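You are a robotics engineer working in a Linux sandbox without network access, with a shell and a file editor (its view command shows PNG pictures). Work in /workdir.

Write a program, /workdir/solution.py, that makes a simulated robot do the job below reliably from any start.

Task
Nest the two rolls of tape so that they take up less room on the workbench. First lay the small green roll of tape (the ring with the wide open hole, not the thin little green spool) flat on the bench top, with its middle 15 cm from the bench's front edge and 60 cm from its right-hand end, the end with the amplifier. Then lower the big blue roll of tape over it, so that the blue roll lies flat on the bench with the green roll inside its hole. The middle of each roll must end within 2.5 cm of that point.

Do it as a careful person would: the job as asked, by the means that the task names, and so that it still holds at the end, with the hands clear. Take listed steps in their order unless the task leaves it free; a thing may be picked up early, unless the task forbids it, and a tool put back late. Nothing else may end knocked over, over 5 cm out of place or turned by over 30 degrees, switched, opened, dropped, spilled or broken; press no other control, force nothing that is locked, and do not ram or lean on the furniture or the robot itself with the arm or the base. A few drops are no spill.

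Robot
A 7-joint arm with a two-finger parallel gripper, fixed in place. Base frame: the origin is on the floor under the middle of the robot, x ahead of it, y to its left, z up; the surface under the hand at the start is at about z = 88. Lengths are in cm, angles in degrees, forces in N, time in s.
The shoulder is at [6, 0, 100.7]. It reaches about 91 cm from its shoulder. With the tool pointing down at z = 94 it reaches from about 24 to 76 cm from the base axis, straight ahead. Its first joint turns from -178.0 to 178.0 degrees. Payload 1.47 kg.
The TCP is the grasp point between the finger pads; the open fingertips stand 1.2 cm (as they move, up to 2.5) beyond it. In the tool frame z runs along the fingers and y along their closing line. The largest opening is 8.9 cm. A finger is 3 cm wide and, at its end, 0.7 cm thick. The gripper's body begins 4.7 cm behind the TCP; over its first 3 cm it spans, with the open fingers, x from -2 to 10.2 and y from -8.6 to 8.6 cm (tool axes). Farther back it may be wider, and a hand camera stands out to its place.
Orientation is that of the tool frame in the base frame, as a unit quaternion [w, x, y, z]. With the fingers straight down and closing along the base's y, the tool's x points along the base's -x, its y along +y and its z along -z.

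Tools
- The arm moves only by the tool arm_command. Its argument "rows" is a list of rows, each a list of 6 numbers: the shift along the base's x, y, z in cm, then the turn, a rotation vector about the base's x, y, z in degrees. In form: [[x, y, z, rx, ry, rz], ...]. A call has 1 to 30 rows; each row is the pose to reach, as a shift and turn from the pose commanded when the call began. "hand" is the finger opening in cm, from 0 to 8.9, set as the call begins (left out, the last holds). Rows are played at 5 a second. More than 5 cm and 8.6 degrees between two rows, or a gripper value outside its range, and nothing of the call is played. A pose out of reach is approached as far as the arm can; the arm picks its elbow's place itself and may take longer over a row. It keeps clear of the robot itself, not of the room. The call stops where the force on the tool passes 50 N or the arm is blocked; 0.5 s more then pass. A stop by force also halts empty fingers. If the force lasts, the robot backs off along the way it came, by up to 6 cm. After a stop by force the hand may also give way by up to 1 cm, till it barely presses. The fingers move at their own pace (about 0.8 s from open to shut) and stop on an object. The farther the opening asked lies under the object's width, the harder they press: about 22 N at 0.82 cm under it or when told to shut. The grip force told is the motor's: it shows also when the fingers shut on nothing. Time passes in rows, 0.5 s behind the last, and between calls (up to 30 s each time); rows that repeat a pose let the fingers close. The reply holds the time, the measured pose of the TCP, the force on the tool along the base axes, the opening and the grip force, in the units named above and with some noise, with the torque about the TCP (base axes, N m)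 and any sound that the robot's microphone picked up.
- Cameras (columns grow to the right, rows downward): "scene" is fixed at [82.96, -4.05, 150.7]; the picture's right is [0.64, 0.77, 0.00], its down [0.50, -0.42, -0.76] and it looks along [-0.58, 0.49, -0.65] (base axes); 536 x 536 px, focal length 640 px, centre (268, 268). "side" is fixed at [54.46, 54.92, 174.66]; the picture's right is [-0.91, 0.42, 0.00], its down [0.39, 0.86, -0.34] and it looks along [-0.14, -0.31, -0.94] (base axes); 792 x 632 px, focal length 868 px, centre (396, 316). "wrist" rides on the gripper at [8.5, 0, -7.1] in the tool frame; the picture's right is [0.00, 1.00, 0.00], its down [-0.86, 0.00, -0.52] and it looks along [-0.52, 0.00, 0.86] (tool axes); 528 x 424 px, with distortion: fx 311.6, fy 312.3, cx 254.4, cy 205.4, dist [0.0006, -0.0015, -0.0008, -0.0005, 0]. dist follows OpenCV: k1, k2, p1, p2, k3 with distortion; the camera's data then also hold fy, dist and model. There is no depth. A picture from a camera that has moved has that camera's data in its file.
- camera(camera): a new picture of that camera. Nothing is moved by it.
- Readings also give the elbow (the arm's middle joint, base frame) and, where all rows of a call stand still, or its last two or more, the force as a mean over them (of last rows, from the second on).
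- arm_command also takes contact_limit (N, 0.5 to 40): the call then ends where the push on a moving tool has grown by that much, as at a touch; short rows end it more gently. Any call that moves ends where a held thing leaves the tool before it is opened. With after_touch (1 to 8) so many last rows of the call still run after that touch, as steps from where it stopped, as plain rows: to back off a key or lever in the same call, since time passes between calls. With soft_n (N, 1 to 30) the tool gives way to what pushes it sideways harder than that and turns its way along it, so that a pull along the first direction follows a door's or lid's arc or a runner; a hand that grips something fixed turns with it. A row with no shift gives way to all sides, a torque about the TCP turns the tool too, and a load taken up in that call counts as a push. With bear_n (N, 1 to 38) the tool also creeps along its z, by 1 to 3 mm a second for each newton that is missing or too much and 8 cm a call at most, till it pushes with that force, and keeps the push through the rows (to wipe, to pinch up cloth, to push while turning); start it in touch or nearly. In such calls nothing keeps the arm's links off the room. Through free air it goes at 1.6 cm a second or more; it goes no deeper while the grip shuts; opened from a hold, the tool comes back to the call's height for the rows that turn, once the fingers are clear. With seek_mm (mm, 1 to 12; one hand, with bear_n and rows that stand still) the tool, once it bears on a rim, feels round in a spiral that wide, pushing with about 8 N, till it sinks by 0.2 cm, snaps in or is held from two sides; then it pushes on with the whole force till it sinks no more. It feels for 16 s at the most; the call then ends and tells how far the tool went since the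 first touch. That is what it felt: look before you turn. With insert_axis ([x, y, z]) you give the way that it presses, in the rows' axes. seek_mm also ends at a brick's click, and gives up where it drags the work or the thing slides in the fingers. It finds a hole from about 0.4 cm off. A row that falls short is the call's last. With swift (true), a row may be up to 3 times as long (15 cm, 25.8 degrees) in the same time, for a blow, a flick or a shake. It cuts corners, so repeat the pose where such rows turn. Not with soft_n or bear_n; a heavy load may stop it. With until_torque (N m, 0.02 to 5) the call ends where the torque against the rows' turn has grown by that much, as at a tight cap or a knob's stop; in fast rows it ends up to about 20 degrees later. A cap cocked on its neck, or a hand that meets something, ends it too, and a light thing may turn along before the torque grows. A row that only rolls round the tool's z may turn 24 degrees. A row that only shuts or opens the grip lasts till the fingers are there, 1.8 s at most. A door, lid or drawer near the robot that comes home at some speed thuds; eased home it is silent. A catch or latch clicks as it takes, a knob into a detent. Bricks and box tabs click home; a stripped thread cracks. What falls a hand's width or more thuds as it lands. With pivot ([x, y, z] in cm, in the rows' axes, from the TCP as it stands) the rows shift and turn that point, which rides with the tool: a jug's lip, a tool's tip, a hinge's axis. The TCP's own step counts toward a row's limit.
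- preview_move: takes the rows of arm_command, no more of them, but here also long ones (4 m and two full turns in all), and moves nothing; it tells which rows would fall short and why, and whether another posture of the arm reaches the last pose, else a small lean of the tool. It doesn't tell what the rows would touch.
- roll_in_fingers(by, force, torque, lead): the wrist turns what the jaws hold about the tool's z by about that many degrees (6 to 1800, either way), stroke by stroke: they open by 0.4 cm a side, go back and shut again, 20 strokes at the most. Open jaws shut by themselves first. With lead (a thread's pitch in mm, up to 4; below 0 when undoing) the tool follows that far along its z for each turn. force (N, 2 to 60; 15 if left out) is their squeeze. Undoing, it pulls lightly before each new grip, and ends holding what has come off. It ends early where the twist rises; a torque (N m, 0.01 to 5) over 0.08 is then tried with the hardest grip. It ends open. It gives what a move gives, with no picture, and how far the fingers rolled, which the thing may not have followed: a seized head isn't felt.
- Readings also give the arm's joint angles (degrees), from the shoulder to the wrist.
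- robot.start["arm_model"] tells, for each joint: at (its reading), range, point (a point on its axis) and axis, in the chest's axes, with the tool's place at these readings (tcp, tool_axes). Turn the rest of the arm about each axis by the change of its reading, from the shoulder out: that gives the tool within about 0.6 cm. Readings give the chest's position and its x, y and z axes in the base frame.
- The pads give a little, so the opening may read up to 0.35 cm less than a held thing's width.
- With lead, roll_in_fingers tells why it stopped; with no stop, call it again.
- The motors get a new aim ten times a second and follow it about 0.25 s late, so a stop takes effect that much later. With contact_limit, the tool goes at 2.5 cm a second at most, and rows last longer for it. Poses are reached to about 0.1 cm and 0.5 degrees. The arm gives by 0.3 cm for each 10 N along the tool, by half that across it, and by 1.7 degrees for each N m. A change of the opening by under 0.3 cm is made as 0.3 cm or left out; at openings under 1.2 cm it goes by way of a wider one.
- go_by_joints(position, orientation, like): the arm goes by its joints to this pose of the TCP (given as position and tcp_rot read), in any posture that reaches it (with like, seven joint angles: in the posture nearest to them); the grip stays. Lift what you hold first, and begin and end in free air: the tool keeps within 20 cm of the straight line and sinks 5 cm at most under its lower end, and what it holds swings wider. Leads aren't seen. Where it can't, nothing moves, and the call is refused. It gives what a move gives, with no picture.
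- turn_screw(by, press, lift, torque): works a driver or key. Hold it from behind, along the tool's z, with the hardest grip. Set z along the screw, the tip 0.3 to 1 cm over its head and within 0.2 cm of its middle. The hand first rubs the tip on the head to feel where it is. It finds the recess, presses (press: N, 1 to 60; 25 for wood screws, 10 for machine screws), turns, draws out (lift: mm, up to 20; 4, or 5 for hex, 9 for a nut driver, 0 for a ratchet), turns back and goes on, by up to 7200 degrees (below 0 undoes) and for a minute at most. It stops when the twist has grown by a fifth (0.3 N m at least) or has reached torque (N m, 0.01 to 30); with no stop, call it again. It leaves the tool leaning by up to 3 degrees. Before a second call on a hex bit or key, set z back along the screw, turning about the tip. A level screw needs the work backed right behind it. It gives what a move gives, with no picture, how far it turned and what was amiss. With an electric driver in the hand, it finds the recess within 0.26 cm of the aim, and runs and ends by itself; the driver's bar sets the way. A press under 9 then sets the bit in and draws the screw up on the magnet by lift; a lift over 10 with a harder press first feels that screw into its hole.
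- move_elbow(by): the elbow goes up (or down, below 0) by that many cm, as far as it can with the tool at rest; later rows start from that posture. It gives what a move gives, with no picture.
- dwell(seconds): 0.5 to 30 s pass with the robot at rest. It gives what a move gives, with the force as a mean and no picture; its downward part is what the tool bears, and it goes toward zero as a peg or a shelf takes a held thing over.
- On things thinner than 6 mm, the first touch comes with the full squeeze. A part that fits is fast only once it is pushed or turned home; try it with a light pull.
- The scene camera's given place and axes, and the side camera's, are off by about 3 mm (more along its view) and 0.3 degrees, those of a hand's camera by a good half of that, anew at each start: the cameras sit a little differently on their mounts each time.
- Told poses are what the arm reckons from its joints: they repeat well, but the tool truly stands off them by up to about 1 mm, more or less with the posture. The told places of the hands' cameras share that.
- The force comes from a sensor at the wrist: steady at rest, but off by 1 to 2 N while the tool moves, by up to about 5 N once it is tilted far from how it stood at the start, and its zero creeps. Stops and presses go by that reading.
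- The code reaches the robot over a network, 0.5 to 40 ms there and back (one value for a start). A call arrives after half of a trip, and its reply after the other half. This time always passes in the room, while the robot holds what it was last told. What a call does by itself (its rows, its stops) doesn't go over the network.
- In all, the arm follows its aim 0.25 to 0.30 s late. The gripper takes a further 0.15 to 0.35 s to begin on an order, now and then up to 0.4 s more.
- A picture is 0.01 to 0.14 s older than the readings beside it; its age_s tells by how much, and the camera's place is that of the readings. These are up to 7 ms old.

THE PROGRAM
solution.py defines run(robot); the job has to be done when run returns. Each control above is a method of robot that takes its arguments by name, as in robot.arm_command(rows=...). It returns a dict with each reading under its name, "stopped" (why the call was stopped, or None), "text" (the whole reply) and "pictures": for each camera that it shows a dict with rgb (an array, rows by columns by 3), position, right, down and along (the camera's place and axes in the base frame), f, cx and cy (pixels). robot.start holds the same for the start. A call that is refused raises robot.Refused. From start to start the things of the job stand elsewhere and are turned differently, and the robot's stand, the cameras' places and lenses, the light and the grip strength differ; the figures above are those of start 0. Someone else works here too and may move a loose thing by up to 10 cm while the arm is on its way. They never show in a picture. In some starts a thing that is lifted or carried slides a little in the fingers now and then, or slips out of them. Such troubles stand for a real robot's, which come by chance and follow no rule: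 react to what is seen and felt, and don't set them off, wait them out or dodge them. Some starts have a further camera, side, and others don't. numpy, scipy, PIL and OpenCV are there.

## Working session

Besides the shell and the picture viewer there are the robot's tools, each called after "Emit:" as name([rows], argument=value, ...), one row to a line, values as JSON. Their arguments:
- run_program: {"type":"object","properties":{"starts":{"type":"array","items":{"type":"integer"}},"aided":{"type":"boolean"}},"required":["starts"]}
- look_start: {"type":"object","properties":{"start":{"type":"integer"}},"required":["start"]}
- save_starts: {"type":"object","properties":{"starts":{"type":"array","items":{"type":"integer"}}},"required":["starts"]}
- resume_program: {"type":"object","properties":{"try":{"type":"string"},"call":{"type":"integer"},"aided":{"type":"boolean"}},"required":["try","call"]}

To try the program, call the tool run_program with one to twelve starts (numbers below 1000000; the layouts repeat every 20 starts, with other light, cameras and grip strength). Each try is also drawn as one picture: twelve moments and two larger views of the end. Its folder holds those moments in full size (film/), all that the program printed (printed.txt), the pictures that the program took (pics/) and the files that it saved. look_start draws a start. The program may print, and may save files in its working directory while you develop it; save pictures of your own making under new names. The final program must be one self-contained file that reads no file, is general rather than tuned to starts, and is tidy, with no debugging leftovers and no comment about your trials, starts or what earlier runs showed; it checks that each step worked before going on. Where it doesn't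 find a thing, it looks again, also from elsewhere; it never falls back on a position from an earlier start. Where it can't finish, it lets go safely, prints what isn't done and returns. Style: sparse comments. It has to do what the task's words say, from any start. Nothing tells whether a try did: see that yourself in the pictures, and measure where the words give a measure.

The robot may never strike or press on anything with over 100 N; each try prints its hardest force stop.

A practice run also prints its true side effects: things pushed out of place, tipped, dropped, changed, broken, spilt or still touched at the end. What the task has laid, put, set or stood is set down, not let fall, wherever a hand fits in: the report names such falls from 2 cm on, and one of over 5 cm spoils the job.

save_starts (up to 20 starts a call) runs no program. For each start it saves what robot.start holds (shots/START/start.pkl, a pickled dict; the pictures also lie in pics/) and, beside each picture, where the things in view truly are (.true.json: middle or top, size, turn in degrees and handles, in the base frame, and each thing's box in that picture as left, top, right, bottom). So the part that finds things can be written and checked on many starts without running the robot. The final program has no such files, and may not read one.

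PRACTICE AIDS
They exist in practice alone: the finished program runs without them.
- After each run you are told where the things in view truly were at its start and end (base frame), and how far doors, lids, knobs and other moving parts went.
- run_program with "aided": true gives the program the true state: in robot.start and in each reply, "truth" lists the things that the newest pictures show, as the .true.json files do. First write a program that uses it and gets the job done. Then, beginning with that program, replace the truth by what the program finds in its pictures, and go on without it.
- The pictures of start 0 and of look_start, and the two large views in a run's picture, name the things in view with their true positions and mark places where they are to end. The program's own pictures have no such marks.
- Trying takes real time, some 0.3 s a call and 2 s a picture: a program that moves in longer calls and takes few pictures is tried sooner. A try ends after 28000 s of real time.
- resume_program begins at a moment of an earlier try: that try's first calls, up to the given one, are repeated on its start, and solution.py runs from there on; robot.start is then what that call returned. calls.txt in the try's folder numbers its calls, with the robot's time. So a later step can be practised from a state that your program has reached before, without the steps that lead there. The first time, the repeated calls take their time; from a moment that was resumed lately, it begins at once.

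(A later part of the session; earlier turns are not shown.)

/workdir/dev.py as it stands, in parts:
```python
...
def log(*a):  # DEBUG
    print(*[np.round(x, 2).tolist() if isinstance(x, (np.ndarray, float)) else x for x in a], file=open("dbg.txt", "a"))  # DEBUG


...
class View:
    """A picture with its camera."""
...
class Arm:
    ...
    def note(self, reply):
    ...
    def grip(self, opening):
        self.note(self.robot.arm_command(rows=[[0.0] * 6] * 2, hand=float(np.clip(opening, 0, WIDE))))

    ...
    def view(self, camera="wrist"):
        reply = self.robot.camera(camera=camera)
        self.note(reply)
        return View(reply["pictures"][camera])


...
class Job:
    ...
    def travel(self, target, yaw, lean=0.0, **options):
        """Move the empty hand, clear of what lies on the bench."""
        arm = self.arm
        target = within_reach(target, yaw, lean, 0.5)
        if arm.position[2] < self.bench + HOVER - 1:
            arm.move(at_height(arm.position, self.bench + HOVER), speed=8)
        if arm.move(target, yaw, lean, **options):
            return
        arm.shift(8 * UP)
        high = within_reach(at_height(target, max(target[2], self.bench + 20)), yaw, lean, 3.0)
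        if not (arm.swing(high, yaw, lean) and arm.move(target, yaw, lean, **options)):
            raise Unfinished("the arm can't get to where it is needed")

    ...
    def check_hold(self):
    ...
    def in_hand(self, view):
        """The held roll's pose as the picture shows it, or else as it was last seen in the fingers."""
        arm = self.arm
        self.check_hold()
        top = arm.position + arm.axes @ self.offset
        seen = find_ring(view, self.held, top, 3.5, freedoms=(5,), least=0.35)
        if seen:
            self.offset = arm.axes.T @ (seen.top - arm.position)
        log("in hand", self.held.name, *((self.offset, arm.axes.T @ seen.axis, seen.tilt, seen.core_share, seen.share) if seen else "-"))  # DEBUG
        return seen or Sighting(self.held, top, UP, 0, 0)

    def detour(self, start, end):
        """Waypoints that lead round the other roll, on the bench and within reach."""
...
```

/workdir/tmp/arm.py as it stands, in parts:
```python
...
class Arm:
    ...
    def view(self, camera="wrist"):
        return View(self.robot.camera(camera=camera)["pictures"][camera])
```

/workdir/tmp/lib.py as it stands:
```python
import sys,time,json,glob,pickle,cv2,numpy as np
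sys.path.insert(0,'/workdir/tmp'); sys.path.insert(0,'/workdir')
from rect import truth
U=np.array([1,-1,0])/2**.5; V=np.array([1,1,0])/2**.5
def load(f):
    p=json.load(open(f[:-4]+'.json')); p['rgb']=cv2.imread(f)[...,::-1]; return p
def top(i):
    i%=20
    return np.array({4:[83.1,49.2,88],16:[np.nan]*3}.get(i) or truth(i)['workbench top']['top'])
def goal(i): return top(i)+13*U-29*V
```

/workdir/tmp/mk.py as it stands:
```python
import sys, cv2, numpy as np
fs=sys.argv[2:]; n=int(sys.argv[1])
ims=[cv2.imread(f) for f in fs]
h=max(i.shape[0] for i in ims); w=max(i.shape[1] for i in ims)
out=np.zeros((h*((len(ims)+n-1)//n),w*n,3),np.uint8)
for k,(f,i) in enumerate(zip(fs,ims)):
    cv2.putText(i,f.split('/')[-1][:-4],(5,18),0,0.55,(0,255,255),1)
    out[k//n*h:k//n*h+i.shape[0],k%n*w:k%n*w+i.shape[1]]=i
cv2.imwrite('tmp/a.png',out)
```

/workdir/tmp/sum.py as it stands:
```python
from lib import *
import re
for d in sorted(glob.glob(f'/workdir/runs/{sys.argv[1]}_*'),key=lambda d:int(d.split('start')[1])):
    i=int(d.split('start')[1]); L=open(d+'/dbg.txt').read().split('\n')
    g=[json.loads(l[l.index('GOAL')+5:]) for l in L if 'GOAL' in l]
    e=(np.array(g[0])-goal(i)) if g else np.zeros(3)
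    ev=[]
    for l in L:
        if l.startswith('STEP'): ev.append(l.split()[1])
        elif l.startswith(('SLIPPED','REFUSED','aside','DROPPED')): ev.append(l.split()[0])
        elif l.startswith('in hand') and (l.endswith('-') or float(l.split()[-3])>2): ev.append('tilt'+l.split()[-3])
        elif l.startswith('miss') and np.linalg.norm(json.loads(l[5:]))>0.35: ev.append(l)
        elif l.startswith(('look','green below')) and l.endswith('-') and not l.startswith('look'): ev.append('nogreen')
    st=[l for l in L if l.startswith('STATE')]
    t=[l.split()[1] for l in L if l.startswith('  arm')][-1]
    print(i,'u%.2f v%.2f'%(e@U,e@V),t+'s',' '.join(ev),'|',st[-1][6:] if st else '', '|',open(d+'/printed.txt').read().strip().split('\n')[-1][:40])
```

Emit:
run_program(starts=[1,2,3,5,6,9])

```text
start 1: the program crashed; ended at 3 s after 2 calls; force stops 0; side effects: none; picture: runs/011_start1/film.png
truly, at the start (base frame, cm): insulating tape middle [26.9, 51.7, 88.9], turned -173.0 degrees; workbench top top [72.5, 45.6, 88.0], turned -45.0 degrees; masking tape middle [39.7, 37.2, 89.2], turned 137.0 degrees
truly, at the end (base frame, cm): insulating tape middle [26.9, 51.7, 88.9], turned -173.0 degrees; workbench top top [72.5, 45.6, 88.0], turned -45.0 degrees; masking tape middle [39.7, 37.2, 89.2], turned 137.0 degrees; desoldering wick middle [40.8, 64.0, 88.4], turned 25.0 degrees; red plectrum middle [43.7, 57.2, 88.1], turned -15.0 degrees; blue plectrum middle [46.0, 54.4, 88.1], turned 55.0 degrees; red hookup wire middle [30.9, 71.6, 90.8], turned -45.0 degrees; volume pot middle [28.6, 73.9, 90.3], turned -45.0 degrees; pot holding block middle [29.7, 72.8, 89.5], turned -45.0 degrees; wire offcut middle [52.4, 58.1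, 88.2], turned -5.0 degrees; guitar lead plug middle [46.6, 68.7, 88.7], turned 46.0 degrees; scorched soldering board middle [31.8, 76.4, 88.3], turned -45.0 degrees; jack holding block middle [34.6, 79.9, 89.5], turned -45.0 degrees; loose output jack middle [33.6, 81.0, 91.1], turned -45.0 degrees
staged ['b', '-1.5', '0']
Traceback (most recent call last):
  File "solution.py", line 821, in run
    job.work()
    ~~~~~~~~^^
  File "solution.py", line 781, in work
    self.survey()
    ~~~~~~~~~~~^^
  File "solution.py", line 493, in survey
    inward, edge = self.find_front()
                   ~~~~~~~~~~~~~~~^^
  File "solution.py", line 480, in find_front
    view = arm.view()
  File "solution.py", line 370, in view
    self.note(reply)
    ~~~~~~~~~^^^^^^^
  File "solution.py", line 313, in note
    w, x, y, z = reply["tcp_rot"]
                 ~~~~~^^^^^^^^^^^
KeyError: 'tcp_rot'

start 2: the program crashed; ended at 2 s after 2 calls; force stops 0; side effects: none; picture: runs/011_start2/film.png
truly, at the start (base frame, cm): insulating tape middle [32.4, 53.0, 88.9], turned -17.0 degrees; workbench top top [76.0, 49.2, 88.0], turned -45.0 degrees; masking tape middle [52.5, 34.1, 89.2], turned -156.0 degrees
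truly, at the end (base frame, cm): insulating tape middle [32.4, 53.0, 88.9], turned -17.0 degrees; workbench top top [76.0, 49.2, 88.0], turned -45.0 degrees; masking tape middle [52.5, 34.1, 89.2], turned -156.0 degrees; blue plectrum middle [49.5, 57.9, 88.1], turned 55.0 degrees; red plectrum middle [47.3, 60.8, 88.1], turned -15.0 degrees; desoldering wick middle [44.3, 67.6, 88.4], turned 25.0 degrees; wire offcut middle [55.9, 61.7, 88.2], turned -5.0 degrees; red hookup wire middle [34.4, 75.2, 90.8], turned -45.0 degrees; pot holding block middle [33.2, 76.4, 89.5], turned -45.0 degrees; guitar lead plug middle [50.1, 72.2, 88.7], turned 46.0 degrees; volume pot middle [32.1, 77.5, 90.3], turned -45.0 degrees
staged ['b', '-3.2', '0']
Traceback (most recent call last):
  File "solution.py", line 821, in run
    job.work()
    ~~~~~~~~^^
  File "solution.py", line 781, in work
    self.survey()
    ~~~~~~~~~~~^^
  File "solution.py", line 493, in survey
    inward, edge = self.find_front()
                   ~~~~~~~~~~~~~~~^^
  File "solution.py", line 480, in find_front
    view = arm.view()
  File "solution.py", line 370, in view
    self.note(reply)
    ~~~~~~~~~^^^^^^^
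  File "solution.py", line 313, in note
    w, x, y, z = reply["tcp_rot"]
                 ~~~~~^^^^^^^^^^^
KeyError: 'tcp_rot'

start 3: the program crashed; ended at 2 s after 2 calls; force stops 0; side effects: none; picture: runs/011_start3/film.png
truly, at the start (base frame, cm): insulating tape middle [39.0, 46.3, 88.9], turned 75.0 degrees; workbench top top [76.0, 42.1, 88.0], turned -45.0 degrees; masking tape middle [48.9, 32.3, 89.2], turned -66.0 degrees; blue plectrum middle [49.5, 50.8, 88.1], turned 55.0 degrees; red plectrum middle [47.3, 53.7, 88.1], turned -15.0 degrees; desoldering wick middle [44.3, 60.5, 88.4], turned 25.0 degrees; red hookup wire middle [34.4, 68.1, 90.8], turned -45.0 degrees; wire offcut middle [55.9, 54.6, 88.2], turned -5.0 degrees; pot holding block middle [33.2, 69.3, 89.5], turned -45.0 degrees; volume pot middle [32.1, 70.4, 90.3], turned -45.0 degrees
truly, at the end (base frame, cm): insulating tape middle [39.0, 46.3, 88.9], turned 75.0 degrees; workbench top top [76.0, 42.1, 88.0], turned -45.0 degrees; masking tape middle [48.9, 32.3, 89.2], turned -66.0 degrees; blue plectrum middle [49.5, 50.8, 88.1], turned 55.0 degrees; red plectrum middle [47.3, 53.7, 88.1], turned -15.0 degrees; desoldering wick middle [44.3, 60.5, 88.4], turned 25.0 degrees; wire offcut middle [55.9, 54.6, 88.2], turned -5.0 degrees; red hookup wire middle [34.4, 68.1, 90.8], turned -45.0 degrees; guitar lead plug middle [50.1, 65.1, 88.7], turned 46.0 degrees; pot holding block middle [33.2, 69.3, 89.5], turned -45.0 degrees; volume pot middle [32.1, 70.4, 90.3], turned -45.0 degrees; scorched soldering board middle [35.3, 72.8, 88.3], turned -45.0 degrees; battery test key middle [71.9, 51.4, 90.9], slid to -0.0 (shut 0.0, open 0.2);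 green nine-volt battery middle [71.5, 40.3, 88.8], turned -30.0 degrees; jack holding block middle [38.2, 76.4, 89.5], turned -45.0 degrees; loose output jack middle [37.1, 77.4, 91.1], turned -45.0 degrees
truly, parts that move: battery test key slides from 0 (shut) to 2 (open) mm: -0 at the start, -0 to -0 on the way, -0 at the end
staged ['b', '-6', '0']
Traceback (most recent call last):
  File "solution.py", line 821, in run
    job.work()
    ~~~~~~~~^^
  File "solution.py", line 781, in work
    self.survey()
    ~~~~~~~~~~~^^
  File "solution.py", line 493, in survey
    inward, edge = self.find_front()
                   ~~~~~~~~~~~~~~~^^
  File "solution.py", line 480, in find_front
    view = arm.view()
  File "solution.py", line 370, in view
    self.note(reply)
    ~~~~~~~~~^^^^^^^
  File "solution.py", line 313, in note
    w, x, y, z = reply["tcp_rot"]
                 ~~~~~^^^^^^^^^^^
KeyError: 'tcp_rot'

start 5: the program crashed; ended at 2 s after 2 calls; force stops 0; side effects: none; picture: runs/011_start5/film.png
truly, at the start (base frame, cm): insulating tape middle [36.0, 53.8, 88.9], turned 74.0 degrees; workbench top top [79.5, 45.6, 88.0], turned -45.0 degrees; masking tape middle [54.3, 36.8, 89.2], turned -125.0 degrees; red plectrum middle [50.8, 57.2, 88.1], turned -15.0 degrees; blue plectrum middle [53.0, 54.4, 88.1], turned 55.0 degrees; desoldering wick middle [47.9, 64.0, 88.4], turned 25.0 degrees; red hookup wire middle [37.9, 71.6, 90.8], turned -45.0 degrees; pot holding block middle [36.7, 72.8, 89.5], turned -45.0 degrees; volume pot middle [35.7, 73.9, 90.3], turned -45.0 degrees; wire offcut middle [59.5, 58.1, 88.2], turned -5.0 degrees; guitar lead plug middle [53.6, 68.7, 88.7], turned 46.0 degrees; scorched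 soldering board middle [38.9, 76.4, 88.3], turned -45.0 degrees
truly, at the end (base frame, cm): insulating tape middle [36.0, 53.8, 88.9], turned 74.0 degrees; workbench top top [79.5, 45.6, 88.0], turned -45.0 degrees; masking tape middle [54.3, 36.8, 89.2], turned -125.0 degrees; blue plectrum middle [53.0, 54.4, 88.1], turned 55.0 degrees; red plectrum middle [50.8, 57.2, 88.1], turned -15.0 degrees; desoldering wick middle [47.9, 64.0, 88.4], turned 25.0 degrees; red hookup wire middle [37.9, 71.6, 90.8], turned -45.0 degrees; wire offcut middle [59.5, 58.1, 88.2], turned -5.0 degrees; pot holding block middle [36.7, 72.8, 89.5], turned -45.0 degrees; volume pot middle [35.7, 73.9, 90.3], turned -45.0 degrees; guitar lead plug middle [53.6, 68.7, 88.7], turned 46.0 degrees; scorched soldering board middle [38.9, 76.4, 88.3], turned -45.0 degrees; jack holding block middle [41.7, 79.9, 89.5], turned -45.0 degrees
staged ['b', '0', '1.8']
Traceback (most recent call last):
  File "solution.py", line 821, in run
    job.work()
    ~~~~~~~~^^
  File "solution.py", line 781, in work
    self.survey()
    ~~~~~~~~~~~^^
  File "solution.py", line 493, in survey
    inward, edge = self.find_front()
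                   ~~~~~~~~~~~~~~~^^
  File "solution.py", line 480, in find_front
    view = arm.view()
  File "solution.py", line 370, in view
    self.note(reply)
    ~~~~~~~~~^^^^^^^
  File "solution.py", line 313, in note
    w, x, y, z = reply["tcp_rot"]
                 ~~~~~^^^^^^^^^^^
KeyError: 'tcp_rot'

start 6: the program crashed; ended at 2 s after 2 calls; force stops 0; side effects: none; picture: runs/011_start6/film.png
truly, at the start (base frame, cm): insulating tape middle [31.7, 46.2, 88.9], turned -31.0 degrees; workbench top top [72.5, 45.6, 88.0], turned -45.0 degrees; masking tape middle [44.3, 38.0, 89.2], turned 166.0 degrees; blue plectrum middle [46.0, 54.4, 88.1], turned 55.0 degrees; red plectrum middle [43.7, 57.2, 88.1], turned -15.0 degrees; wire offcut middle [52.4, 58.1, 88.2], turned -5.0 degrees; desoldering wick middle [40.8, 64.0, 88.4], turned 25.0 degrees; green nine-volt battery middle [68.0, 43.8, 88.8], turned -30.0 degrees; guitar lead plug middle [46.6, 68.7, 88.7], turned 46.0 degrees; red hookup wire middle [30.9, 71.6, 90.8], turned -45.0 degrees; battery test key middle [68.4, 55.0, 90.9], slid to -0.0 (shut 0.0, open 0.2)
truly, at the end (base frame, cm): insulating tape middle [31.7, 46.2, 88.9], turned -31.0 degrees; workbench top top [72.5, 45.6, 88.0], turned -45.0 degrees; masking tape middle [44.3, 38.0, 89.2], turned 166.0 degrees; blue plectrum middle [46.0, 54.4, 88.1], turned 55.0 degrees; red plectrum middle [43.7, 57.2, 88.1], turned -15.0 degrees; desoldering wick middle [40.8, 64.0, 88.4], turned 25.0 degrees; red hookup wire middle [30.9, 71.6, 90.8], turned -45.0 degrees; wire offcut middle [52.4, 58.1, 88.2], turned -5.0 degrees; pot holding block middle [29.7, 72.8, 89.5], turned -45.0 degrees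; volume pot middle [28.6, 73.9, 90.3], turned -45.0 degrees; guitar lead plug middle [46.6, 68.7, 88.7], turned 46.0 degrees; scorched soldering board middle [31.8, 76.4, 88.3], turned -45.0 degrees
truly, parts that move: battery test key slides from 0 (shut) to 2 (open) mm: -0 at the start, -0 to -0 on the way, -0 at the end
staged ['b', '0', '-2']
Traceback (most recent call last):
  File "solution.py", line 821, in run
    job.work()
    ~~~~~~~~^^
  File "solution.py", line 781, in work
    self.survey()
    ~~~~~~~~~~~^^
  File "solution.py", line 493, in survey
    inward, edge = self.find_front()
                   ~~~~~~~~~~~~~~~^^
  File "solution.py", line 480, in find_front
    view = arm.view()
  File "solution.py", line 370, in view
    self.note(reply)
    ~~~~~~~~~^^^^^^^
  File "solution.py", line 313, in note
    w, x, y, z = reply["tcp_rot"]
                 ~~~~~^^^^^^^^^^^
KeyError: 'tcp_rot'

start 9: the program crashed; ended at 3 s after 2 calls; force stops 0; side effects: none; picture: runs/011_start9/film.png
truly, at the start (base frame, cm): insulating tape middle [32.0, 50.9, 88.9], turned 5.0 degrees; workbench top top [76.0, 49.2, 88.0], turned -45.0 degrees; masking tape middle [45.3, 40.0, 89.2], turned -100.0 degrees
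truly, at the end (base frame, cm): insulating tape middle [32.0, 50.9, 88.9], turned 5.0 degrees; masking tape middle [45.3, 40.0, 89.2], turned -100.0 degrees; blue plectrum middle [49.5, 57.9, 88.1], turned 55.0 degrees; red plectrum middle [47.3, 60.8, 88.1], turned -15.0 degrees; desoldering wick middle [44.3, 67.6, 88.4], turned 25.0 degrees; red hookup wire middle [34.4, 75.2, 90.8], turned -45.0 degrees; wire offcut middle [55.9, 61.7, 88.2], turned -5.0 degrees; pot holding block middle [33.2, 76.4, 89.5], turned -45.0 degrees; volume pot middle [32.1, 77.5, 90.3], turned -45.0 degrees; guitar lead plug middle [50.1, 72.2, 88.7], turned 46.0 degrees; scorched soldering board middle [35.3, 79.9, 88.3], turned -45.0 degrees
staged ['b', '1.3', '0.3']
Traceback (most recent call last):
  File "solution.py", line 821, in run
    job.work()
    ~~~~~~~~^^
  File "solution.py", line 781, in work
    self.survey()
    ~~~~~~~~~~~^^
  File "solution.py", line 493, in survey
    inward, edge = self.find_front()
                   ~~~~~~~~~~~~~~~^^
  File "solution.py", line 480, in find_front
    view = arm.view()
  File "solution.py", line 370, in view
    self.note(reply)
    ~~~~~~~~~^^^^^^^
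  File "solution.py", line 313, in note
    w, x, y, z = reply["tcp_rot"]
                 ~~~~~^^^^^^^^^^^
KeyError: 'tcp_rot'
```

```bash
cd /workdir && python3 - <<'EOF'
s = open('dev.py').read()
def rep(a, b):
    global s
    assert s.count(a) == 1, (s.count(a), a)
    s = s.replace(a, b)
rep('''        reply = self.robot.camera(camera=camera)
        self.note(reply)
        return View(reply["pictures"][camera])
''', '''        return View(self.robot.camera(camera=camera)["pictures"][camera])
''')
rep('''        arm = self.arm
        self.check_hold()
        top = arm.position + arm.axes @ self.offset
''', '''        arm = self.arm
        top = arm.position + arm.axes @ self.offset
''')
rep('''            self.offset = arm.axes.T @ (seen.top - arm.position)
        log("in hand"''', '''            self.offset = arm.axes.T @ (seen.top - arm.position)
        else:
            arm.grip(0)
            self.check_hold()
        log("in hand"''')
open('dev.py', 'w').write(s)
EOF
python3 tmp/stage.py 1:b,-1.5,0 2:b,-3.2,0 3:b,-6,0 5:b,0,1.8 6:b,0,-2 9:b,1.3,0.3
```

```text
(no output)
```

Emit:
run_program(starts=[1])

```text
start 1: the program ran to its end; ended at 70 s after 46 calls; force stops 0; side effects: none; picture: runs/012_start1/film.png
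truly, at the start (base frame, cm): insulating tape middle [26.9, 51.7, 88.9], turned -173.0 degrees; workbench top top [72.5, 45.6, 88.0], turned -45.0 degrees; masking tape middle [39.7, 37.2, 89.2], turned 137.0 degrees
truly, at the end (base frame, cm): insulating tape middle [61.3, 16.5, 88.9], turned -174.0 degrees; workbench top top [72.5, 45.6, 88.0], turned -45.0 degrees; masking tape middle [60.9, 16.4, 89.2], turned 135.0 degrees; green nine-volt battery middle [68.0, 43.8, 88.8], turned -30.0 degrees; spare guitar neck middle [83.9, 19.0, 89.0], turned -45.0 degrees; white scratchplate middle [86.4, 41.2, 88.1], turned -45.0 degrees; battery test key middle [68.4, 55.0, 90.9], slid to -0.0 (shut 0.0, open 0.2); blue plectrum middle [46.0, 54.4, 88.1], turned 55.0 degrees; wire offcut middle [52.4, 58.1, 88.2], turned -5.0 degrees; battery tester middle [67.2, 58.7, 89.3], turned -45.0 degrees; white lithium cell middle [77.8, 56.6, 91.7], turned -45.0 degrees; red plectrum middle [43.7, 57.2, 88.1], turned -15.0 degrees
truly, parts that move: tuner switch turns from -14 (shut) to 14 (open) degrees: -14 at the start, -14 to -14 on the way, -14 at the end; battery test key slides from 0 (shut) to 2 (open) mm: -0 at the start, -0 to -0 on the way, -0 at the end; tuner input jack turns from 0 (shut) to 8 (open) degrees: 0 at the start, 0 to 0 on the way, 0 at the end
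staged ['b', '-1.5', '0']
The blue roll isn't in the fingers; looking for it again.
The green roll lies inside the blue one at the goal.
```

Emit:
run_program(starts=[2,3,5,6])

```text
start 2: the program ran to its end; ended at 120 s after 92 calls; force stops 0; side effects: none; picture: runs/013_start2/film.png
truly, at the start (base frame, cm): insulating tape middle [32.4, 53.0, 88.9], turned -17.0 degrees; workbench top top [76.0, 49.2, 88.0], turned -45.0 degrees; masking tape middle [52.5, 34.1, 89.2], turned -156.0 degrees
truly, at the end (base frame, cm): insulating tape middle [64.8, 19.7, 88.9], turned -17.0 degrees; workbench top top [76.0, 49.2, 88.0], turned -45.0 degrees; masking tape middle [64.2, 19.2, 89.2], turned -79.0 degrees; spare guitar neck middle [87.4, 22.6, 89.0], turned -45.0 degrees; green nine-volt battery middle [71.5, 47.3, 88.8], turned -30.0 degrees; white scratchplate middle [89.9, 44.7, 88.1], turned -45.0 degrees; battery test key middle [71.9, 58.5, 90.9], slid to -0.0 (shut 0.0, open 0.2); blue plectrum middle [49.5, 57.9, 88.1], turned 55.0 degrees; wire offcut middle [55.9, 61.7, 88.2], turned -5.0 degrees; battery tester middle [70.7, 62.3, 89.3], turned -45.0 degrees; white lithium cell middle [81.3, 60.1, 91.7], turned -45.0 degrees
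truly, parts that move: battery test key slides from 0 (shut) to 2 (open) mm: -0 at the start, -0 to -0 on the way, -0 at the end; tuner switch turns from -14 (shut) to 14 (open) degrees: -14 at the start, -14 to -14 on the way, -14 at the end; second bench drawer slides from 0 (shut) to 360 (open) mm: 0 at the start, 0 to 0 on the way, 0 at the end
staged ['b', '-3.2', '0']
The blue roll isn't in the fingers; looking for it again.
The green roll lies inside the blue one at the goal.

start 3: the program ran to its end; ended at 114 s after 93 calls; force stops 0; side effects: none; picture: runs/013_start3/film.png
truly, at the start (base frame, cm): insulating tape middle [39.0, 46.3, 88.9], turned 75.0 degrees; workbench top top [76.0, 42.1, 88.0], turned -45.0 degrees; masking tape middle [48.9, 32.3, 89.2], turned -66.0 degrees; blue plectrum middle [49.5, 50.8, 88.1], turned 55.0 degrees; red plectrum middle [47.3, 53.7, 88.1], turned -15.0 degrees; desoldering wick middle [44.3, 60.5, 88.4], turned 25.0 degrees; red hookup wire middle [34.4, 68.1, 90.8], turned -45.0 degrees; wire offcut middle [55.9, 54.6, 88.2], turned -5.0 degrees; pot holding block middle [33.2, 69.3, 89.5], turned -45.0 degrees; volume pot middle [32.1, 70.4, 90.3], turned -45.0 degrees
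truly, at the end (base frame, cm): insulating tape middle [64.8, 12.5, 88.9], turned 75.0 degrees; workbench top top [76.0, 42.1, 88.0], turned -45.0 degrees; masking tape middle [64.4, 12.0, 89.2], turned -72.0 degrees; spare guitar neck middle [87.4, 15.5, 89.0], turned -45.0 degrees; green nine-volt battery middle [71.5, 40.3, 88.8], turned -30.0 degrees; white scratchplate middle [89.9, 37.7, 88.1], turned -45.0 degrees; battery test key middle [71.9, 51.4, 90.9], slid to -0.0 (shut 0.0, open 0.2); blue plectrum middle [49.5, 50.8, 88.1], turned 55.0 degrees; wire offcut middle [55.9, 54.6, 88.2], turned -5.0 degrees; battery tester middle [70.7, 55.2, 89.3], turned -45.0 degrees; white lithium cell middle [81.3, 53.1, 91.7], turned -45.0 degrees
truly, parts that move: battery test key slides from 0 (shut) to 2 (open) mm: -0 at the start, -0 to -0 on the way, -0 at the end; tuner switch turns from -14 (shut) to 14 (open) degrees: -14 at the start, -14 to -14 on the way, -14 at the end; tuner input jack turns from 0 (shut) to 8 (open) degrees: 0 at the start, 0 to 0 on the way, 0 at the end
staged ['b', '-6', '0']
The blue roll isn't in the fingers; looking for it again.
The green roll lies inside the blue one at the goal.

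start 5: the program ran to its end; ended at 132 s after 99 calls; force stops 0; side effects: none; picture: runs/013_start5/film.png
truly, at the start (base frame, cm): insulating tape middle [36.0, 53.8, 88.9], turned 74.0 degrees; workbench top top [79.5, 45.6, 88.0], turned -45.0 degrees; masking tape middle [54.3, 36.8, 89.2], turned -125.0 degrees; red plectrum middle [50.8, 57.2, 88.1], turned -15.0 degrees; blue plectrum middle [53.0, 54.4, 88.1], turned 55.0 degrees; desoldering wick middle [47.9, 64.0, 88.4], turned 25.0 degrees; red hookup wire middle [37.9, 71.6, 90.8], turned -45.0 degrees; pot holding block middle [36.7, 72.8, 89.5], turned -45.0 degrees; volume pot middle [35.7, 73.9, 90.3], turned -45.0 degrees; wire offcut middle [59.5, 58.1, 88.2], turned -5.0 degrees; guitar lead plug middle [53.6, 68.7, 88.7], turned 46.0 degrees; scorched soldering board middle [38.9, 76.4, 88.3], turned -45.0 degrees
truly, at the end (base frame, cm): insulating tape middle [68.9, 16.0, 88.9], turned 74.0 degrees; workbench top top [79.5, 45.6, 88.0], turned -45.0 degrees; masking tape middle [68.3, 15.5, 89.2], turned 31.0 degrees; spare guitar neck middle [91.0, 19.0, 89.0], turned -45.0 degrees; green nine-volt battery middle [75.1, 43.8, 88.8], turned -30.0 degrees; white scratchplate middle [93.5, 41.2, 88.1], turned -45.0 degrees; battery test key middle [75.4, 55.0, 90.9], slid to -0.0 (shut 0.0, open 0.2); blue plectrum middle [53.0, 54.4, 88.1], turned 55.0 degrees; wire offcut middle [59.5, 58.1, 88.2], turned -5.0 degrees; battery tester middle [74.2, 58.7, 89.3], turned -45.0 degrees
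truly, parts that move: battery test key slides from 0 (shut) to 2 (open) mm: -0 at the start, -0 to -0 on the way, -0 at the end; tuner switch turns from -14 (shut) to 14 (open) degrees: -14 at the start, -14 to -14 on the way, -14 at the end; tuner input jack turns from 0 (shut) to 8 (open) degrees: 0 at the start, 0 to 0 on the way, 0 at the end
staged ['b', '0', '1.8']
The blue roll isn't in the fingers; looking for it again.
The green roll lies inside the blue one at the goal.

start 6: the program ran to its end; ended at 139 s after 107 calls; force stops 0; side effects: none; picture: runs/013_start6/film.png
truly, at the start (base frame, cm): insulating tape middle [31.7, 46.2, 88.9], turned -31.0 degrees; workbench top top [72.5, 45.6, 88.0], turned -45.0 degrees; masking tape middle [44.3, 38.0, 89.2], turned 166.0 degrees; blue plectrum middle [46.0, 54.4, 88.1], turned 55.0 degrees; red plectrum middle [43.7, 57.2, 88.1], turned -15.0 degrees; wire offcut middle [52.4, 58.1, 88.2], turned -5.0 degrees; desoldering wick middle [40.8, 64.0, 88.4], turned 25.0 degrees; green nine-volt battery middle [68.0, 43.8, 88.8], turned -30.0 degrees; guitar lead plug middle [46.6, 68.7, 88.7], turned 46.0 degrees; red hookup wire middle [30.9, 71.6, 90.8], turned -45.0 degrees; battery test key middle [68.4, 55.0, 90.9], slid to -0.0 (shut 0.0, open 0.2)
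truly, at the end (base frame, cm): insulating tape middle [61.3, 16.0, 88.9], turned -33.0 degrees; workbench top top [72.5, 45.6, 88.0], turned -45.0 degrees; masking tape middle [60.8, 15.5, 89.2], turned 161.0 degrees; spare guitar neck middle [83.9, 19.0, 89.0], turned -45.0 degrees; green nine-volt battery middle [68.0, 43.8, 88.8], turned -30.0 degrees; white scratchplate middle [86.4, 41.2, 88.1], turned -45.0 degrees; battery test key middle [68.4, 55.0, 90.9], slid to -0.0 (shut 0.0, open 0.2); blue plectrum middle [46.0, 54.4, 88.1], turned 55.0 degrees; wire offcut middle [52.4, 58.1, 88.2], turned -5.0 degrees; battery tester middle [67.2, 58.7, 89.3], turned -45.0 degrees; white lithium cell middle [77.8, 56.6, 91.7], turned -45.0 degrees
truly, parts that move: battery test key slides from 0 (shut) to 2 (open) mm: -0 at the start, -0 to -0 on the way, -0 at the end
staged ['b', '0', '-2']
The blue roll isn't in the fingers; looking for it again.
The green roll lies inside the blue one at the goal.
```

```bash
cd /workdir && python3 tmp/sum.py 012; python3 tmp/sum.py 013; grep -h '^still' runs/01[23]*/dbg.txt | tr '\n' ' '
```

```text
1 u-0.14 v-0.61 70.1s lay_green lay_blue DROPPED SLIPPED | 0.4 0.93 0.69 True True | The green roll lies inside the blue one 
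2 u0.00 v-0.52 119.7s lay_green lay_blue DROPPED SLIPPED clear_blue aside lay_blue | 0.78 0.66 0.21 True True | The green roll lies inside the blue one 
3 u-0.00 v-0.43 113.9s lay_green lay_blue DROPPED SLIPPED clear_blue tilt12.05 aside tilt11.7 lay_blue | 0.65 0.71 0.06 True True | The green roll lies inside the blue one 
5 u0.40 v-0.49 131.7s lay_green lay_blue DROPPED SLIPPED clear_blue tilt3.68 aside tilt4.02 lay_blue | 0.69 0.84 0.17 True True | The green roll lies inside the blue one 
6 u-0.02 v-0.46 138.7s lay_green lay_blue DROPPED SLIPPED clear_blue aside lay_blue miss [-0.27, 0.26, 0.0] | 0.69 0.66 0.08 True True | The green roll lies inside the blue one 
still 1.0 still 0.6697723 still 1.0 still 0.7111111 still 0.51111114 still 0.7 still 1.0 still 0.7 still 0.5222222 still 0.7139369 still 0.0 still 1.0 still 0.7 still 0.5805543 still 0.6888889 still 1.0 still 0.69696146 still 0.68170893 still 0.7111111 still 0.51111114 still 0.6852098 
```

```bash
cd /workdir && sed -n '/DROPPED/,$p' runs/013_start3/dbg.txt | cut -c1-210 | head -50; echo; sed -n '/DROPPED/,$p' runs/013_start6/dbg.txt | grep -v '^  arm' | cut -c1-200; grep -n camera runs/013_start3/calls.txt | cut -c1-80 | tail -16;  grep -n camera runs/013_start6/calls.txt | cut -c1-80 | tail -18
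```

```text
DROPPED
SLIPPED
  arm 66.8 [57.39, 13.51, 96.01] 135 0.1 4.26 0.0 [0.0, 0.0, -0.4] [-0.01, 0.01, -0.01] [13, 12, 1, 103, 0, 64, -120]  
  arm 68.2 [59.23, 18.31, 103.01] 134 -0.3 8.89 0.1 [0.0, 0.4, -0.7] [-0.07, -0.01, -0.01] [16, 17, 3, 85, -1, 78, -115]  
look blue [59.79, 16.84, 91.43] 12.18 1.0 1.0
look green -
STATE 6.42 0.66 6.34 True False
STEP clear_blue
plan 137.16 0 -1 4.4 2.14
  arm 69.9 [56.89, 13.25, 96.94] 137 0.4 4.37 0.1 [0.1, 0.4, -0.2] [-0.06, 0.02, 0.0] [12, 11, 2, 103, 0, 66, -122]  
look blue [59.78, 16.85, 91.35] 12.27 0.89 0.88
  arm 71.0 [56.87, 13.45, 95.94] 137 -0.3 4.37 0.0 [0.2, 0.4, -0.1] [-0.07, 0.03, -0.01] [13, 11, 2, 105, -1, 64, -122]  
  arm 73.6 [56.86, 13.41, 90.91] 137 -0.3 4.33 0.0 [0.1, 0.2, -0.2] [-0.04, 0.02, 0.0] [12, 14, 3, 110, -1, 57, -122]  
  arm 75.0 [56.89, 13.41, 90.41] 137 -0.3 4.37 0.4 [-0.3, 0.3, 0.3] [-0.04, -0.01, -0.01] [12, 14, 3, 110, -1, 56, -122] stopped in row 5: the force on the tool changed by as much as was aske 
still 0.5222222
  arm 76.1 [56.85, 13.39, 91.09] 137 -0.2 4.37 0.0 [0.2, 0.1, -0.4] [-0.02, 0.04, -0.01] [12, 14, 3, 110, -1, 57, -122]  
  arm 77.4 [56.88, 13.35, 91.1] 137 -0.3 2.13 20.1 [-0.2, 0.3, -0.4] [-0.04, -0.03, 0.0] [12, 14, 3, 109, -1, 57, -122]  
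gripped 2.13
  arm 78.8 [56.87, 13.32, 94.41] 137 -0.3 2.13 20.0 [0.2, 0.3, -1.2] [-0.09, 0.06, -0.02] [12, 12, 3, 106, -1, 62, -122]  
in hand blue [0.37, 4.59, -0.24] [0.2, -0.01, -0.98] 12.05 0.69 0.57
aside [53.82, 22.75, 88.0]
  arm 80.9 [50.77, 19.26, 94.39] 135 0.1 2.13 20.0 [-0.2, 0.4, -1.9] [-0.08, 0.02, -0.01] [17, 5, 7, 115, 0, 60, -111]  
in hand blue [0.38, 4.62, -0.31] [0.2, -0.02, -0.98] 11.7 0.68 0.57
  arm 82.7 [50.85, 19.29, 91.67] 135 0.1 2.13 19.4 [0.1, 0.4, -1.0] [-0.11, 0.05, -0.01] [17, 7, 7, 118, -1, 56, -111]  
  arm 84.3 [50.84, 19.32, 90.99] 134 -0.0 2.09 20.2 [0.5, 0.0, -0.9] [-0.04, 0.11, -0.01] [17, 7, 7, 118, -1, 54, -111] stopped in row 5: the force on the tool changed by as much as was aske 
  arm 85.7 [50.85, 19.32, 91.04] 134 -0.0 3.46 0.0 [-0.3, -0.1, -0.4] [0.0, -0.04, -0.01] [17, 7, 7, 118, -1, 54, -111]  
  arm 87.3 [50.86, 19.3, 93.58] 134 -0.0 3.46 0.1 [0.1, 0.0, -0.9] [0.0, 0.02, -0.01] [17, 5, 7, 116, -1, 58, -111]  
  arm 88.4 [50.79, 19.3, 96.03] 134 0.2 3.46 0.1 [0.0, 0.1, -0.5] [-0.03, 0.01, 0.0] [17, 4, 7, 113, 0, 63, -111]  
  arm 89.8 [52.4, 24.31, 102.95] 135 0.1 8.89 0.1 [-0.1, -0.3, -0.6] [0.04, 0.0, -0.01] [19, 9, 9, 96, -1, 76, -106]  
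look blue [54.38, 22.32, 90.31] 0.0 1.0 0.99
look green [65.1, 12.4, 89.53] 0.0 1.0 0.98
STATE 14.6 0.78 14.3 True True
STEP lay_blue
plan 134.77 0 -1 4.4 10.17
  arm 92.0 [51.18, 19.09, 96.07] 135 0.1 4.37 0.0 [0.1, 0.1, -0.2] [-0.03, 0.02, -0.01] [16, 4, 7, 113, 0, 63, -112]  
look blue [54.34, 22.32, 90.24] 0.0 0.89 0.89
  arm 93.1 [51.09, 19.14, 93.82] 135 -0.3 4.37 0.2 [0.1, 0.0, 0.1] [-0.03, 0.02, -0.01] [16, 5, 7, 116, -1, 59, -111]  
  arm 94.9 [51.09, 19.1, 90.96] 135 -0.3 4.37 0.0 [0.0, -0.1, -0.3] [0.01, -0.01, 0.0] [16, 7, 7, 118, -2, 55, -111]  
  arm 96.4 [51.13, 19.13, 90.39] 135 -0.3 4.37 0.2 [-0.4, -0.2, 0.6] [0.02, -0.02, 0.0] [16, 8, 7, 118, -2, 54, -111] stopped in row 5: the force on the tool changed by as much as was aske 
still 0.7139369
  arm 97.4 [51.1, 19.1, 91.11] 135 0.1 4.37 0.0 [0.2, 0.0, -0.3] [-0.01, 0.02, -0.01] [16, 7, 7, 118, -1, 55, -111]  
  arm 99.0 [51.08, 19.12, 91.16] 135 0.1 2.05 19.5 [-0.1, 0.2, -0.8] [-0.08, 0.01, -0.02] [16, 7, 7, 118, -1, 55, -111]  
gripped 2.05
  arm 100.3 [51.09, 19.09, 94.41] 135 0.3 2.05 19.9 [0.0, 0.7, -1.3] [-0.15, 0.04, -0.01] [16, 5, 8, 115, 0, 60, -112]  
in hand blue [-0.03, 4.74, 0.9] [0.01, 0.0, -1.0] 0.17 0.8 0.69
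  arm 102.8 [61.72, 9.11, 94.46] 134 -0.2 2.05 19.7 [0.2, 0.4, -1.1] [-0.12, 0.07, -0.01] [7, 19, 2, 96, -1, 65, -124]  
in hand blue [-0.07, 4.72, 0.92] [0.01, 0.0, -1.0] 0.54 0.8 0.69
green below [64.91, 12.55, 89.64] 0.49 0.43
miss [-0.24, 0.21, 0.0]
  arm 103.9 [61.5, 9.37, 94.45] 134 -0.2 2.05 19.4 [0.2, 0.0, -1.2] [-0.04, 0.06, -0.01] [8, 19, 2, 97, -1, 64, -124]  

DROPPED
SLIPPED
look blue [59.58, 14.63, 91.75] 13.62 1.0 1.0
look green [62.46, 14.82, 86.32] 25.52 0.57 0.6
STATE 2.84 2.11 1.3 False False
STEP clear_blue
plan 95.41 0 -1 4.4 1.26
look blue [59.67, 14.65, 91.85] 13.9 0.89 0.89
still 0.68170893
plan 45.41 0 -1 4.4 0.68
look blue [59.74, 14.54, 91.77] 13.8 0.89 0.89
still 0.7111111
plan 145.28 0 -1 3.2 0.41
look blue [59.58, 14.6, 91.74] 13.59 0.89 0.9
still 0.51111114
gripped 2.31
in hand blue [0.13, 4.59, 0.24] [0.01, -0.01, -1.0] 0.97 0.73 0.63
aside [50.25, 26.2, 88.0]
in hand blue [0.11, 4.62, 0.26] [0.01, -0.01, -1.0] 0.64 0.74 0.64
look blue [50.33, 26.26, 90.5] 0.0 1.0 1.0
look green [61.5, 15.95, 89.6] 0.63 1.0 0.97
STATE 15.21 0.75 14.99 True True
STEP lay_blue
plan 130.64 0 -1 4.4 10.91
look blue [50.34, 26.24, 90.51] 0.14 0.89 0.89
still 0.6852098
gripped 2.04
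in hand blue [0.19, 4.66, 0.67] [-0.0, 0.0, -1.0] 0.19 0.82 0.69
in hand blue [0.17, 4.7, 0.62] [-0.0, 0.0, -1.0] 0.36 0.81 0.68
green below [61.31, 16.19, 89.91] 0.49 0.41
miss [-0.27, 0.26, 0.0]
in hand blue [0.18, 4.7, 0.61] [-0.0, 0.0, -1.0] 0.32 0.81 0.68
green below [61.32, 16.15, 89.91] 0.56 0.45
miss [0.08, -0.12, 0.0]
look blue [60.77, 15.61, 90.54] 0.0 1.0 1.0
look green [61.21, 16.14, 90.05] 0.0 1.0 0.8
STATE 0.69 0.66 0.08 True True
37:37 52.6 s camera
41:41 57.0 s camera
45:45 61.0 s camera
50:50 68.2 s camera
52:52 70.0 s camera
56:56 75.1 s camera
60:60 78.8 s camera
61:61 78.9 s camera
62:62 79.0 s camera
64:64 80.9 s camera
71:71 89.8 s camera
73:73 92.0 s camera
77:77 96.4 s camera
81:81 100.4 s camera
83:83 102.8 s camera
93:93 114.0 s camera
50:50 71.0 s camera
52:52 73.4 s camera
55:55 77.4 s camera
58:58 81.4 s camera
61:61 85.3 s camera
64:64 91.0 s camera
68:68 96.4 s camera
73:73 101.4 s camera
74:74 101.5 s camera
75:75 101.6 s camera
77:77 104.2 s camera
84:84 113.8 s camera
86:86 116.0 s camera
90:90 120.6 s camera
94:94 124.5 s camera
96:96 127.0 s camera
98:98 128.1 s camera
107:107 138.8 s camera
```

```bash
cd /workdir && python3 tmp/mk.py 3 runs/013_start3/pics/056_wrist.png runs/013_start3/pics/077_wrist.png runs/013_start6/pics/050_wrist.png runs/013_start6/pics/055_wrist.png runs/013_start6/pics/061_wrist.png runs/013_start6/pics/068_wrist.png; sed -n '/DROPPED/,/gripped/p' runs/013_start6/dbg.txt | cut -c1-190; grep -v '^  arm' runs/013_start5/dbg.txt | head -20
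```

```text
DROPPED
SLIPPED
  arm 69.6 [56.59, 11.4, 95.95] 135 0.1 4.29 0.2 [0.0, -0.1, -0.2] [0.02, 0.02, 0.01] [25, 10, -13, 106, 3, 64, -124]  
  arm 71.0 [58.27, 16.27, 102.98] 135 0.1 8.88 0.0 [0.1, -0.2, -0.1] [0.04, 0.02, 0.01] [26, 14, -11, 90, 3, 77, -119]  
look blue [59.58, 14.63, 91.75] 13.62 1.0 1.0
look green [62.46, 14.82, 86.32] 25.52 0.57 0.6
STATE 2.84 2.11 1.3 False False
STEP clear_blue
plan 95.41 0 -1 4.4 1.26
  arm 73.4 [55.3, 14.44, 97.34] 95 -0.3 4.41 0.0 [0.3, -0.4, -0.1] [0.06, 0.06, 0.01] [29, 8, -13, 106, 2, 66, -80]  
look blue [59.67, 14.65, 91.85] 13.9 0.89 0.89
  arm 74.5 [55.39, 14.39, 96.51] 96 -0.1 4.41 0.0 [0.2, -0.3, -0.2] [0.04, 0.04, 0.01] [28, 9, -13, 106, 2, 65, -81]  
  arm 77.4 [55.35, 14.39, 92.09] 96 0.1 4.41 0.1 [-0.1, -0.1, -0.2] [0.03, 0.03, 0.01] [34, 11, -18, 112, 4, 57, -83] stopped in row 11: the force on the tool changed by as much as was ask 
still 0.68170893
plan 45.41 0 -1 4.4 0.68
  arm 78.8 [55.37, 14.42, 96.02] 96 -0.1 4.41 0.1 [0.2, -0.1, 0.1] [0.0, 0.04, 0.01] [33, 10, -18, 107, 3, 64, -82]  
  arm 81.4 [56.7, 17.99, 97.32] 45 -0.1 4.41 0.0 [0.1, 0.0, -0.2] [-0.02, 0.01, 0.01] [38, 14, -20, 100, 5, 67, -29]  
look blue [59.74, 14.54, 91.77] 13.8 0.89 0.89
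  arm 82.5 [56.68, 17.95, 96.53] 45 0.3 4.41 0.0 [0.3, -0.2, -0.1] [0.04, 0.05, 0.01] [37, 13, -20, 102, 5, 66, -29]  
  arm 85.3 [56.65, 17.98, 92.27] 45 0.2 4.41 0.0 [-0.1, 0.0, 0.8] [-0.03, 0.02, 0.0] [36, 16, -19, 106, 6, 60, -30] stopped in row 11: the force on the tool changed by as much as was ask 
still 0.7111111
plan 145.28 0 -1 3.2 0.41
  arm 86.7 [56.63, 17.93, 96.02] 45 0.5 4.41 0.0 [0.2, 0.0, -0.3] [-0.01, 0.03, 0.0] [37, 13, -19, 102, 5, 65, -29]  
  arm 90.9 [57.44, 11.07, 97.31] 145 -0.1 3.21 0.1 [0.6, -0.5, -0.1] [0.06, 0.08, 0.01] [22, 11, -11, 103, 2, 66, -135]  
look blue [59.58, 14.6, 91.74] 13.59 0.89 0.9
  arm 92.1 [57.18, 11.03, 96.46] 145 -0.1 3.21 0.1 [0.1, 0.0, -0.2] [0.01, 0.02, 0.0] [22, 10, -11, 105, 2, 65, -135]  
  arm 94.9 [57.17, 11.04, 91.08] 145 -0.1 3.21 0.1 [0.3, -0.1, -0.3] [0.02, 0.04, 0.01] [22, 13, -10, 110, 3, 57, -135]  
  arm 96.4 [57.14, 11.06, 90.48] 145 -0.1 3.21 0.0 [0.5, -0.2, 0.4] [0.02, 0.06, 0.02] [22, 14, -10, 110, 3, 56, -135] stopped in row 5: the force on the tool changed by as much as was aske 
still 0.51111114
  arm 97.4 [57.22, 10.96, 91.11] 145 -0.1 3.21 0.1 [0.2, 0.0, -0.3] [0.0, 0.03, 0.0] [22, 13, -10, 110, 3, 57, -135]  
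  arm 99.0 [57.24, 11.01, 91.35] 145 -0.0 2.31 27.9 [-0.7, 0.2, 3.1] [0.21, -0.1, 0.06] [21, 13, -10, 110, 3, 57, -135]  
gripped 2.31
SCENARIO ['b', '0', '1.8']
look green [36.02, 53.66, 89.82] 0.0 1.0 0.93
look blue [54.19, 36.61, 90.54] 0.0 1.0 1.0
end 45.16 134.99 127 48 corner [100.08, -37.68, 88.0] GOAL [68.12, 15.27, 88.0]
look green [36.03, 53.62, 89.89] 0.0 1.0 0.94
look blue [54.25, 36.57, 90.55] 0.0 0.97 0.98
STATE 24.95 50.0 25.42 True True
STEP lay_green
plan 130.75 0 0 8.9 17.78
look green [35.98, 53.68, 89.96] 0.0 1.0 0.96
still 0.0
plan 130.82 0 0 8.9 17.87
look green [34.22, 59.25, 89.95] 0.0 1.0 1.0
plan 134.53 0 0 8.9 23.25
look green [34.22, 59.22, 89.95] 0.0 1.0 0.96
still 1.0
gripped 6.2
in hand green [0.03, -0.13, 0.43] [-0.0, -0.01, -1.0] 0.74 1.0 0.98
in hand green [0.03, -0.13, 0.44] [-0.0, -0.01, -1.0] 0.49 1.0 0.94
look green [68.65, 15.77, 89.95] 0.0 1.0 0.97[ WARN:0@0.012] global loadsave.cpp:275 findDecoder imread_('runs/013_start3/pics/056_wrist.png'): can't open/read file: check file path/integrity
[ WARN:0@0.012] global loadsave.cpp:275 findDecoder imread_('runs/013_start3/pics/077_wrist.png'): can't open/read file: check file path/integrity
[ WARN:0@0.050] global loadsave.cpp:275 findDecoder imread_('runs/013_start6/pics/068_wrist.png'): can't open/read file: check file path/integrity
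Traceback (most recent call last):
  File "/workdir/tmp/mk.py", line 4, in <module>
    h=max(i.shape[0] for i in ims); w=max(i.shape[1] for i in ims)
  File "/workdir/tmp/mk.py", line 4, in <genexpr>
    h=max(i.shape[0] for i in ims); w=max(i.shape[1] for i in ims)
          ^^^^^^^
AttributeError: 'NoneType' object has no attribute 'shape'
```

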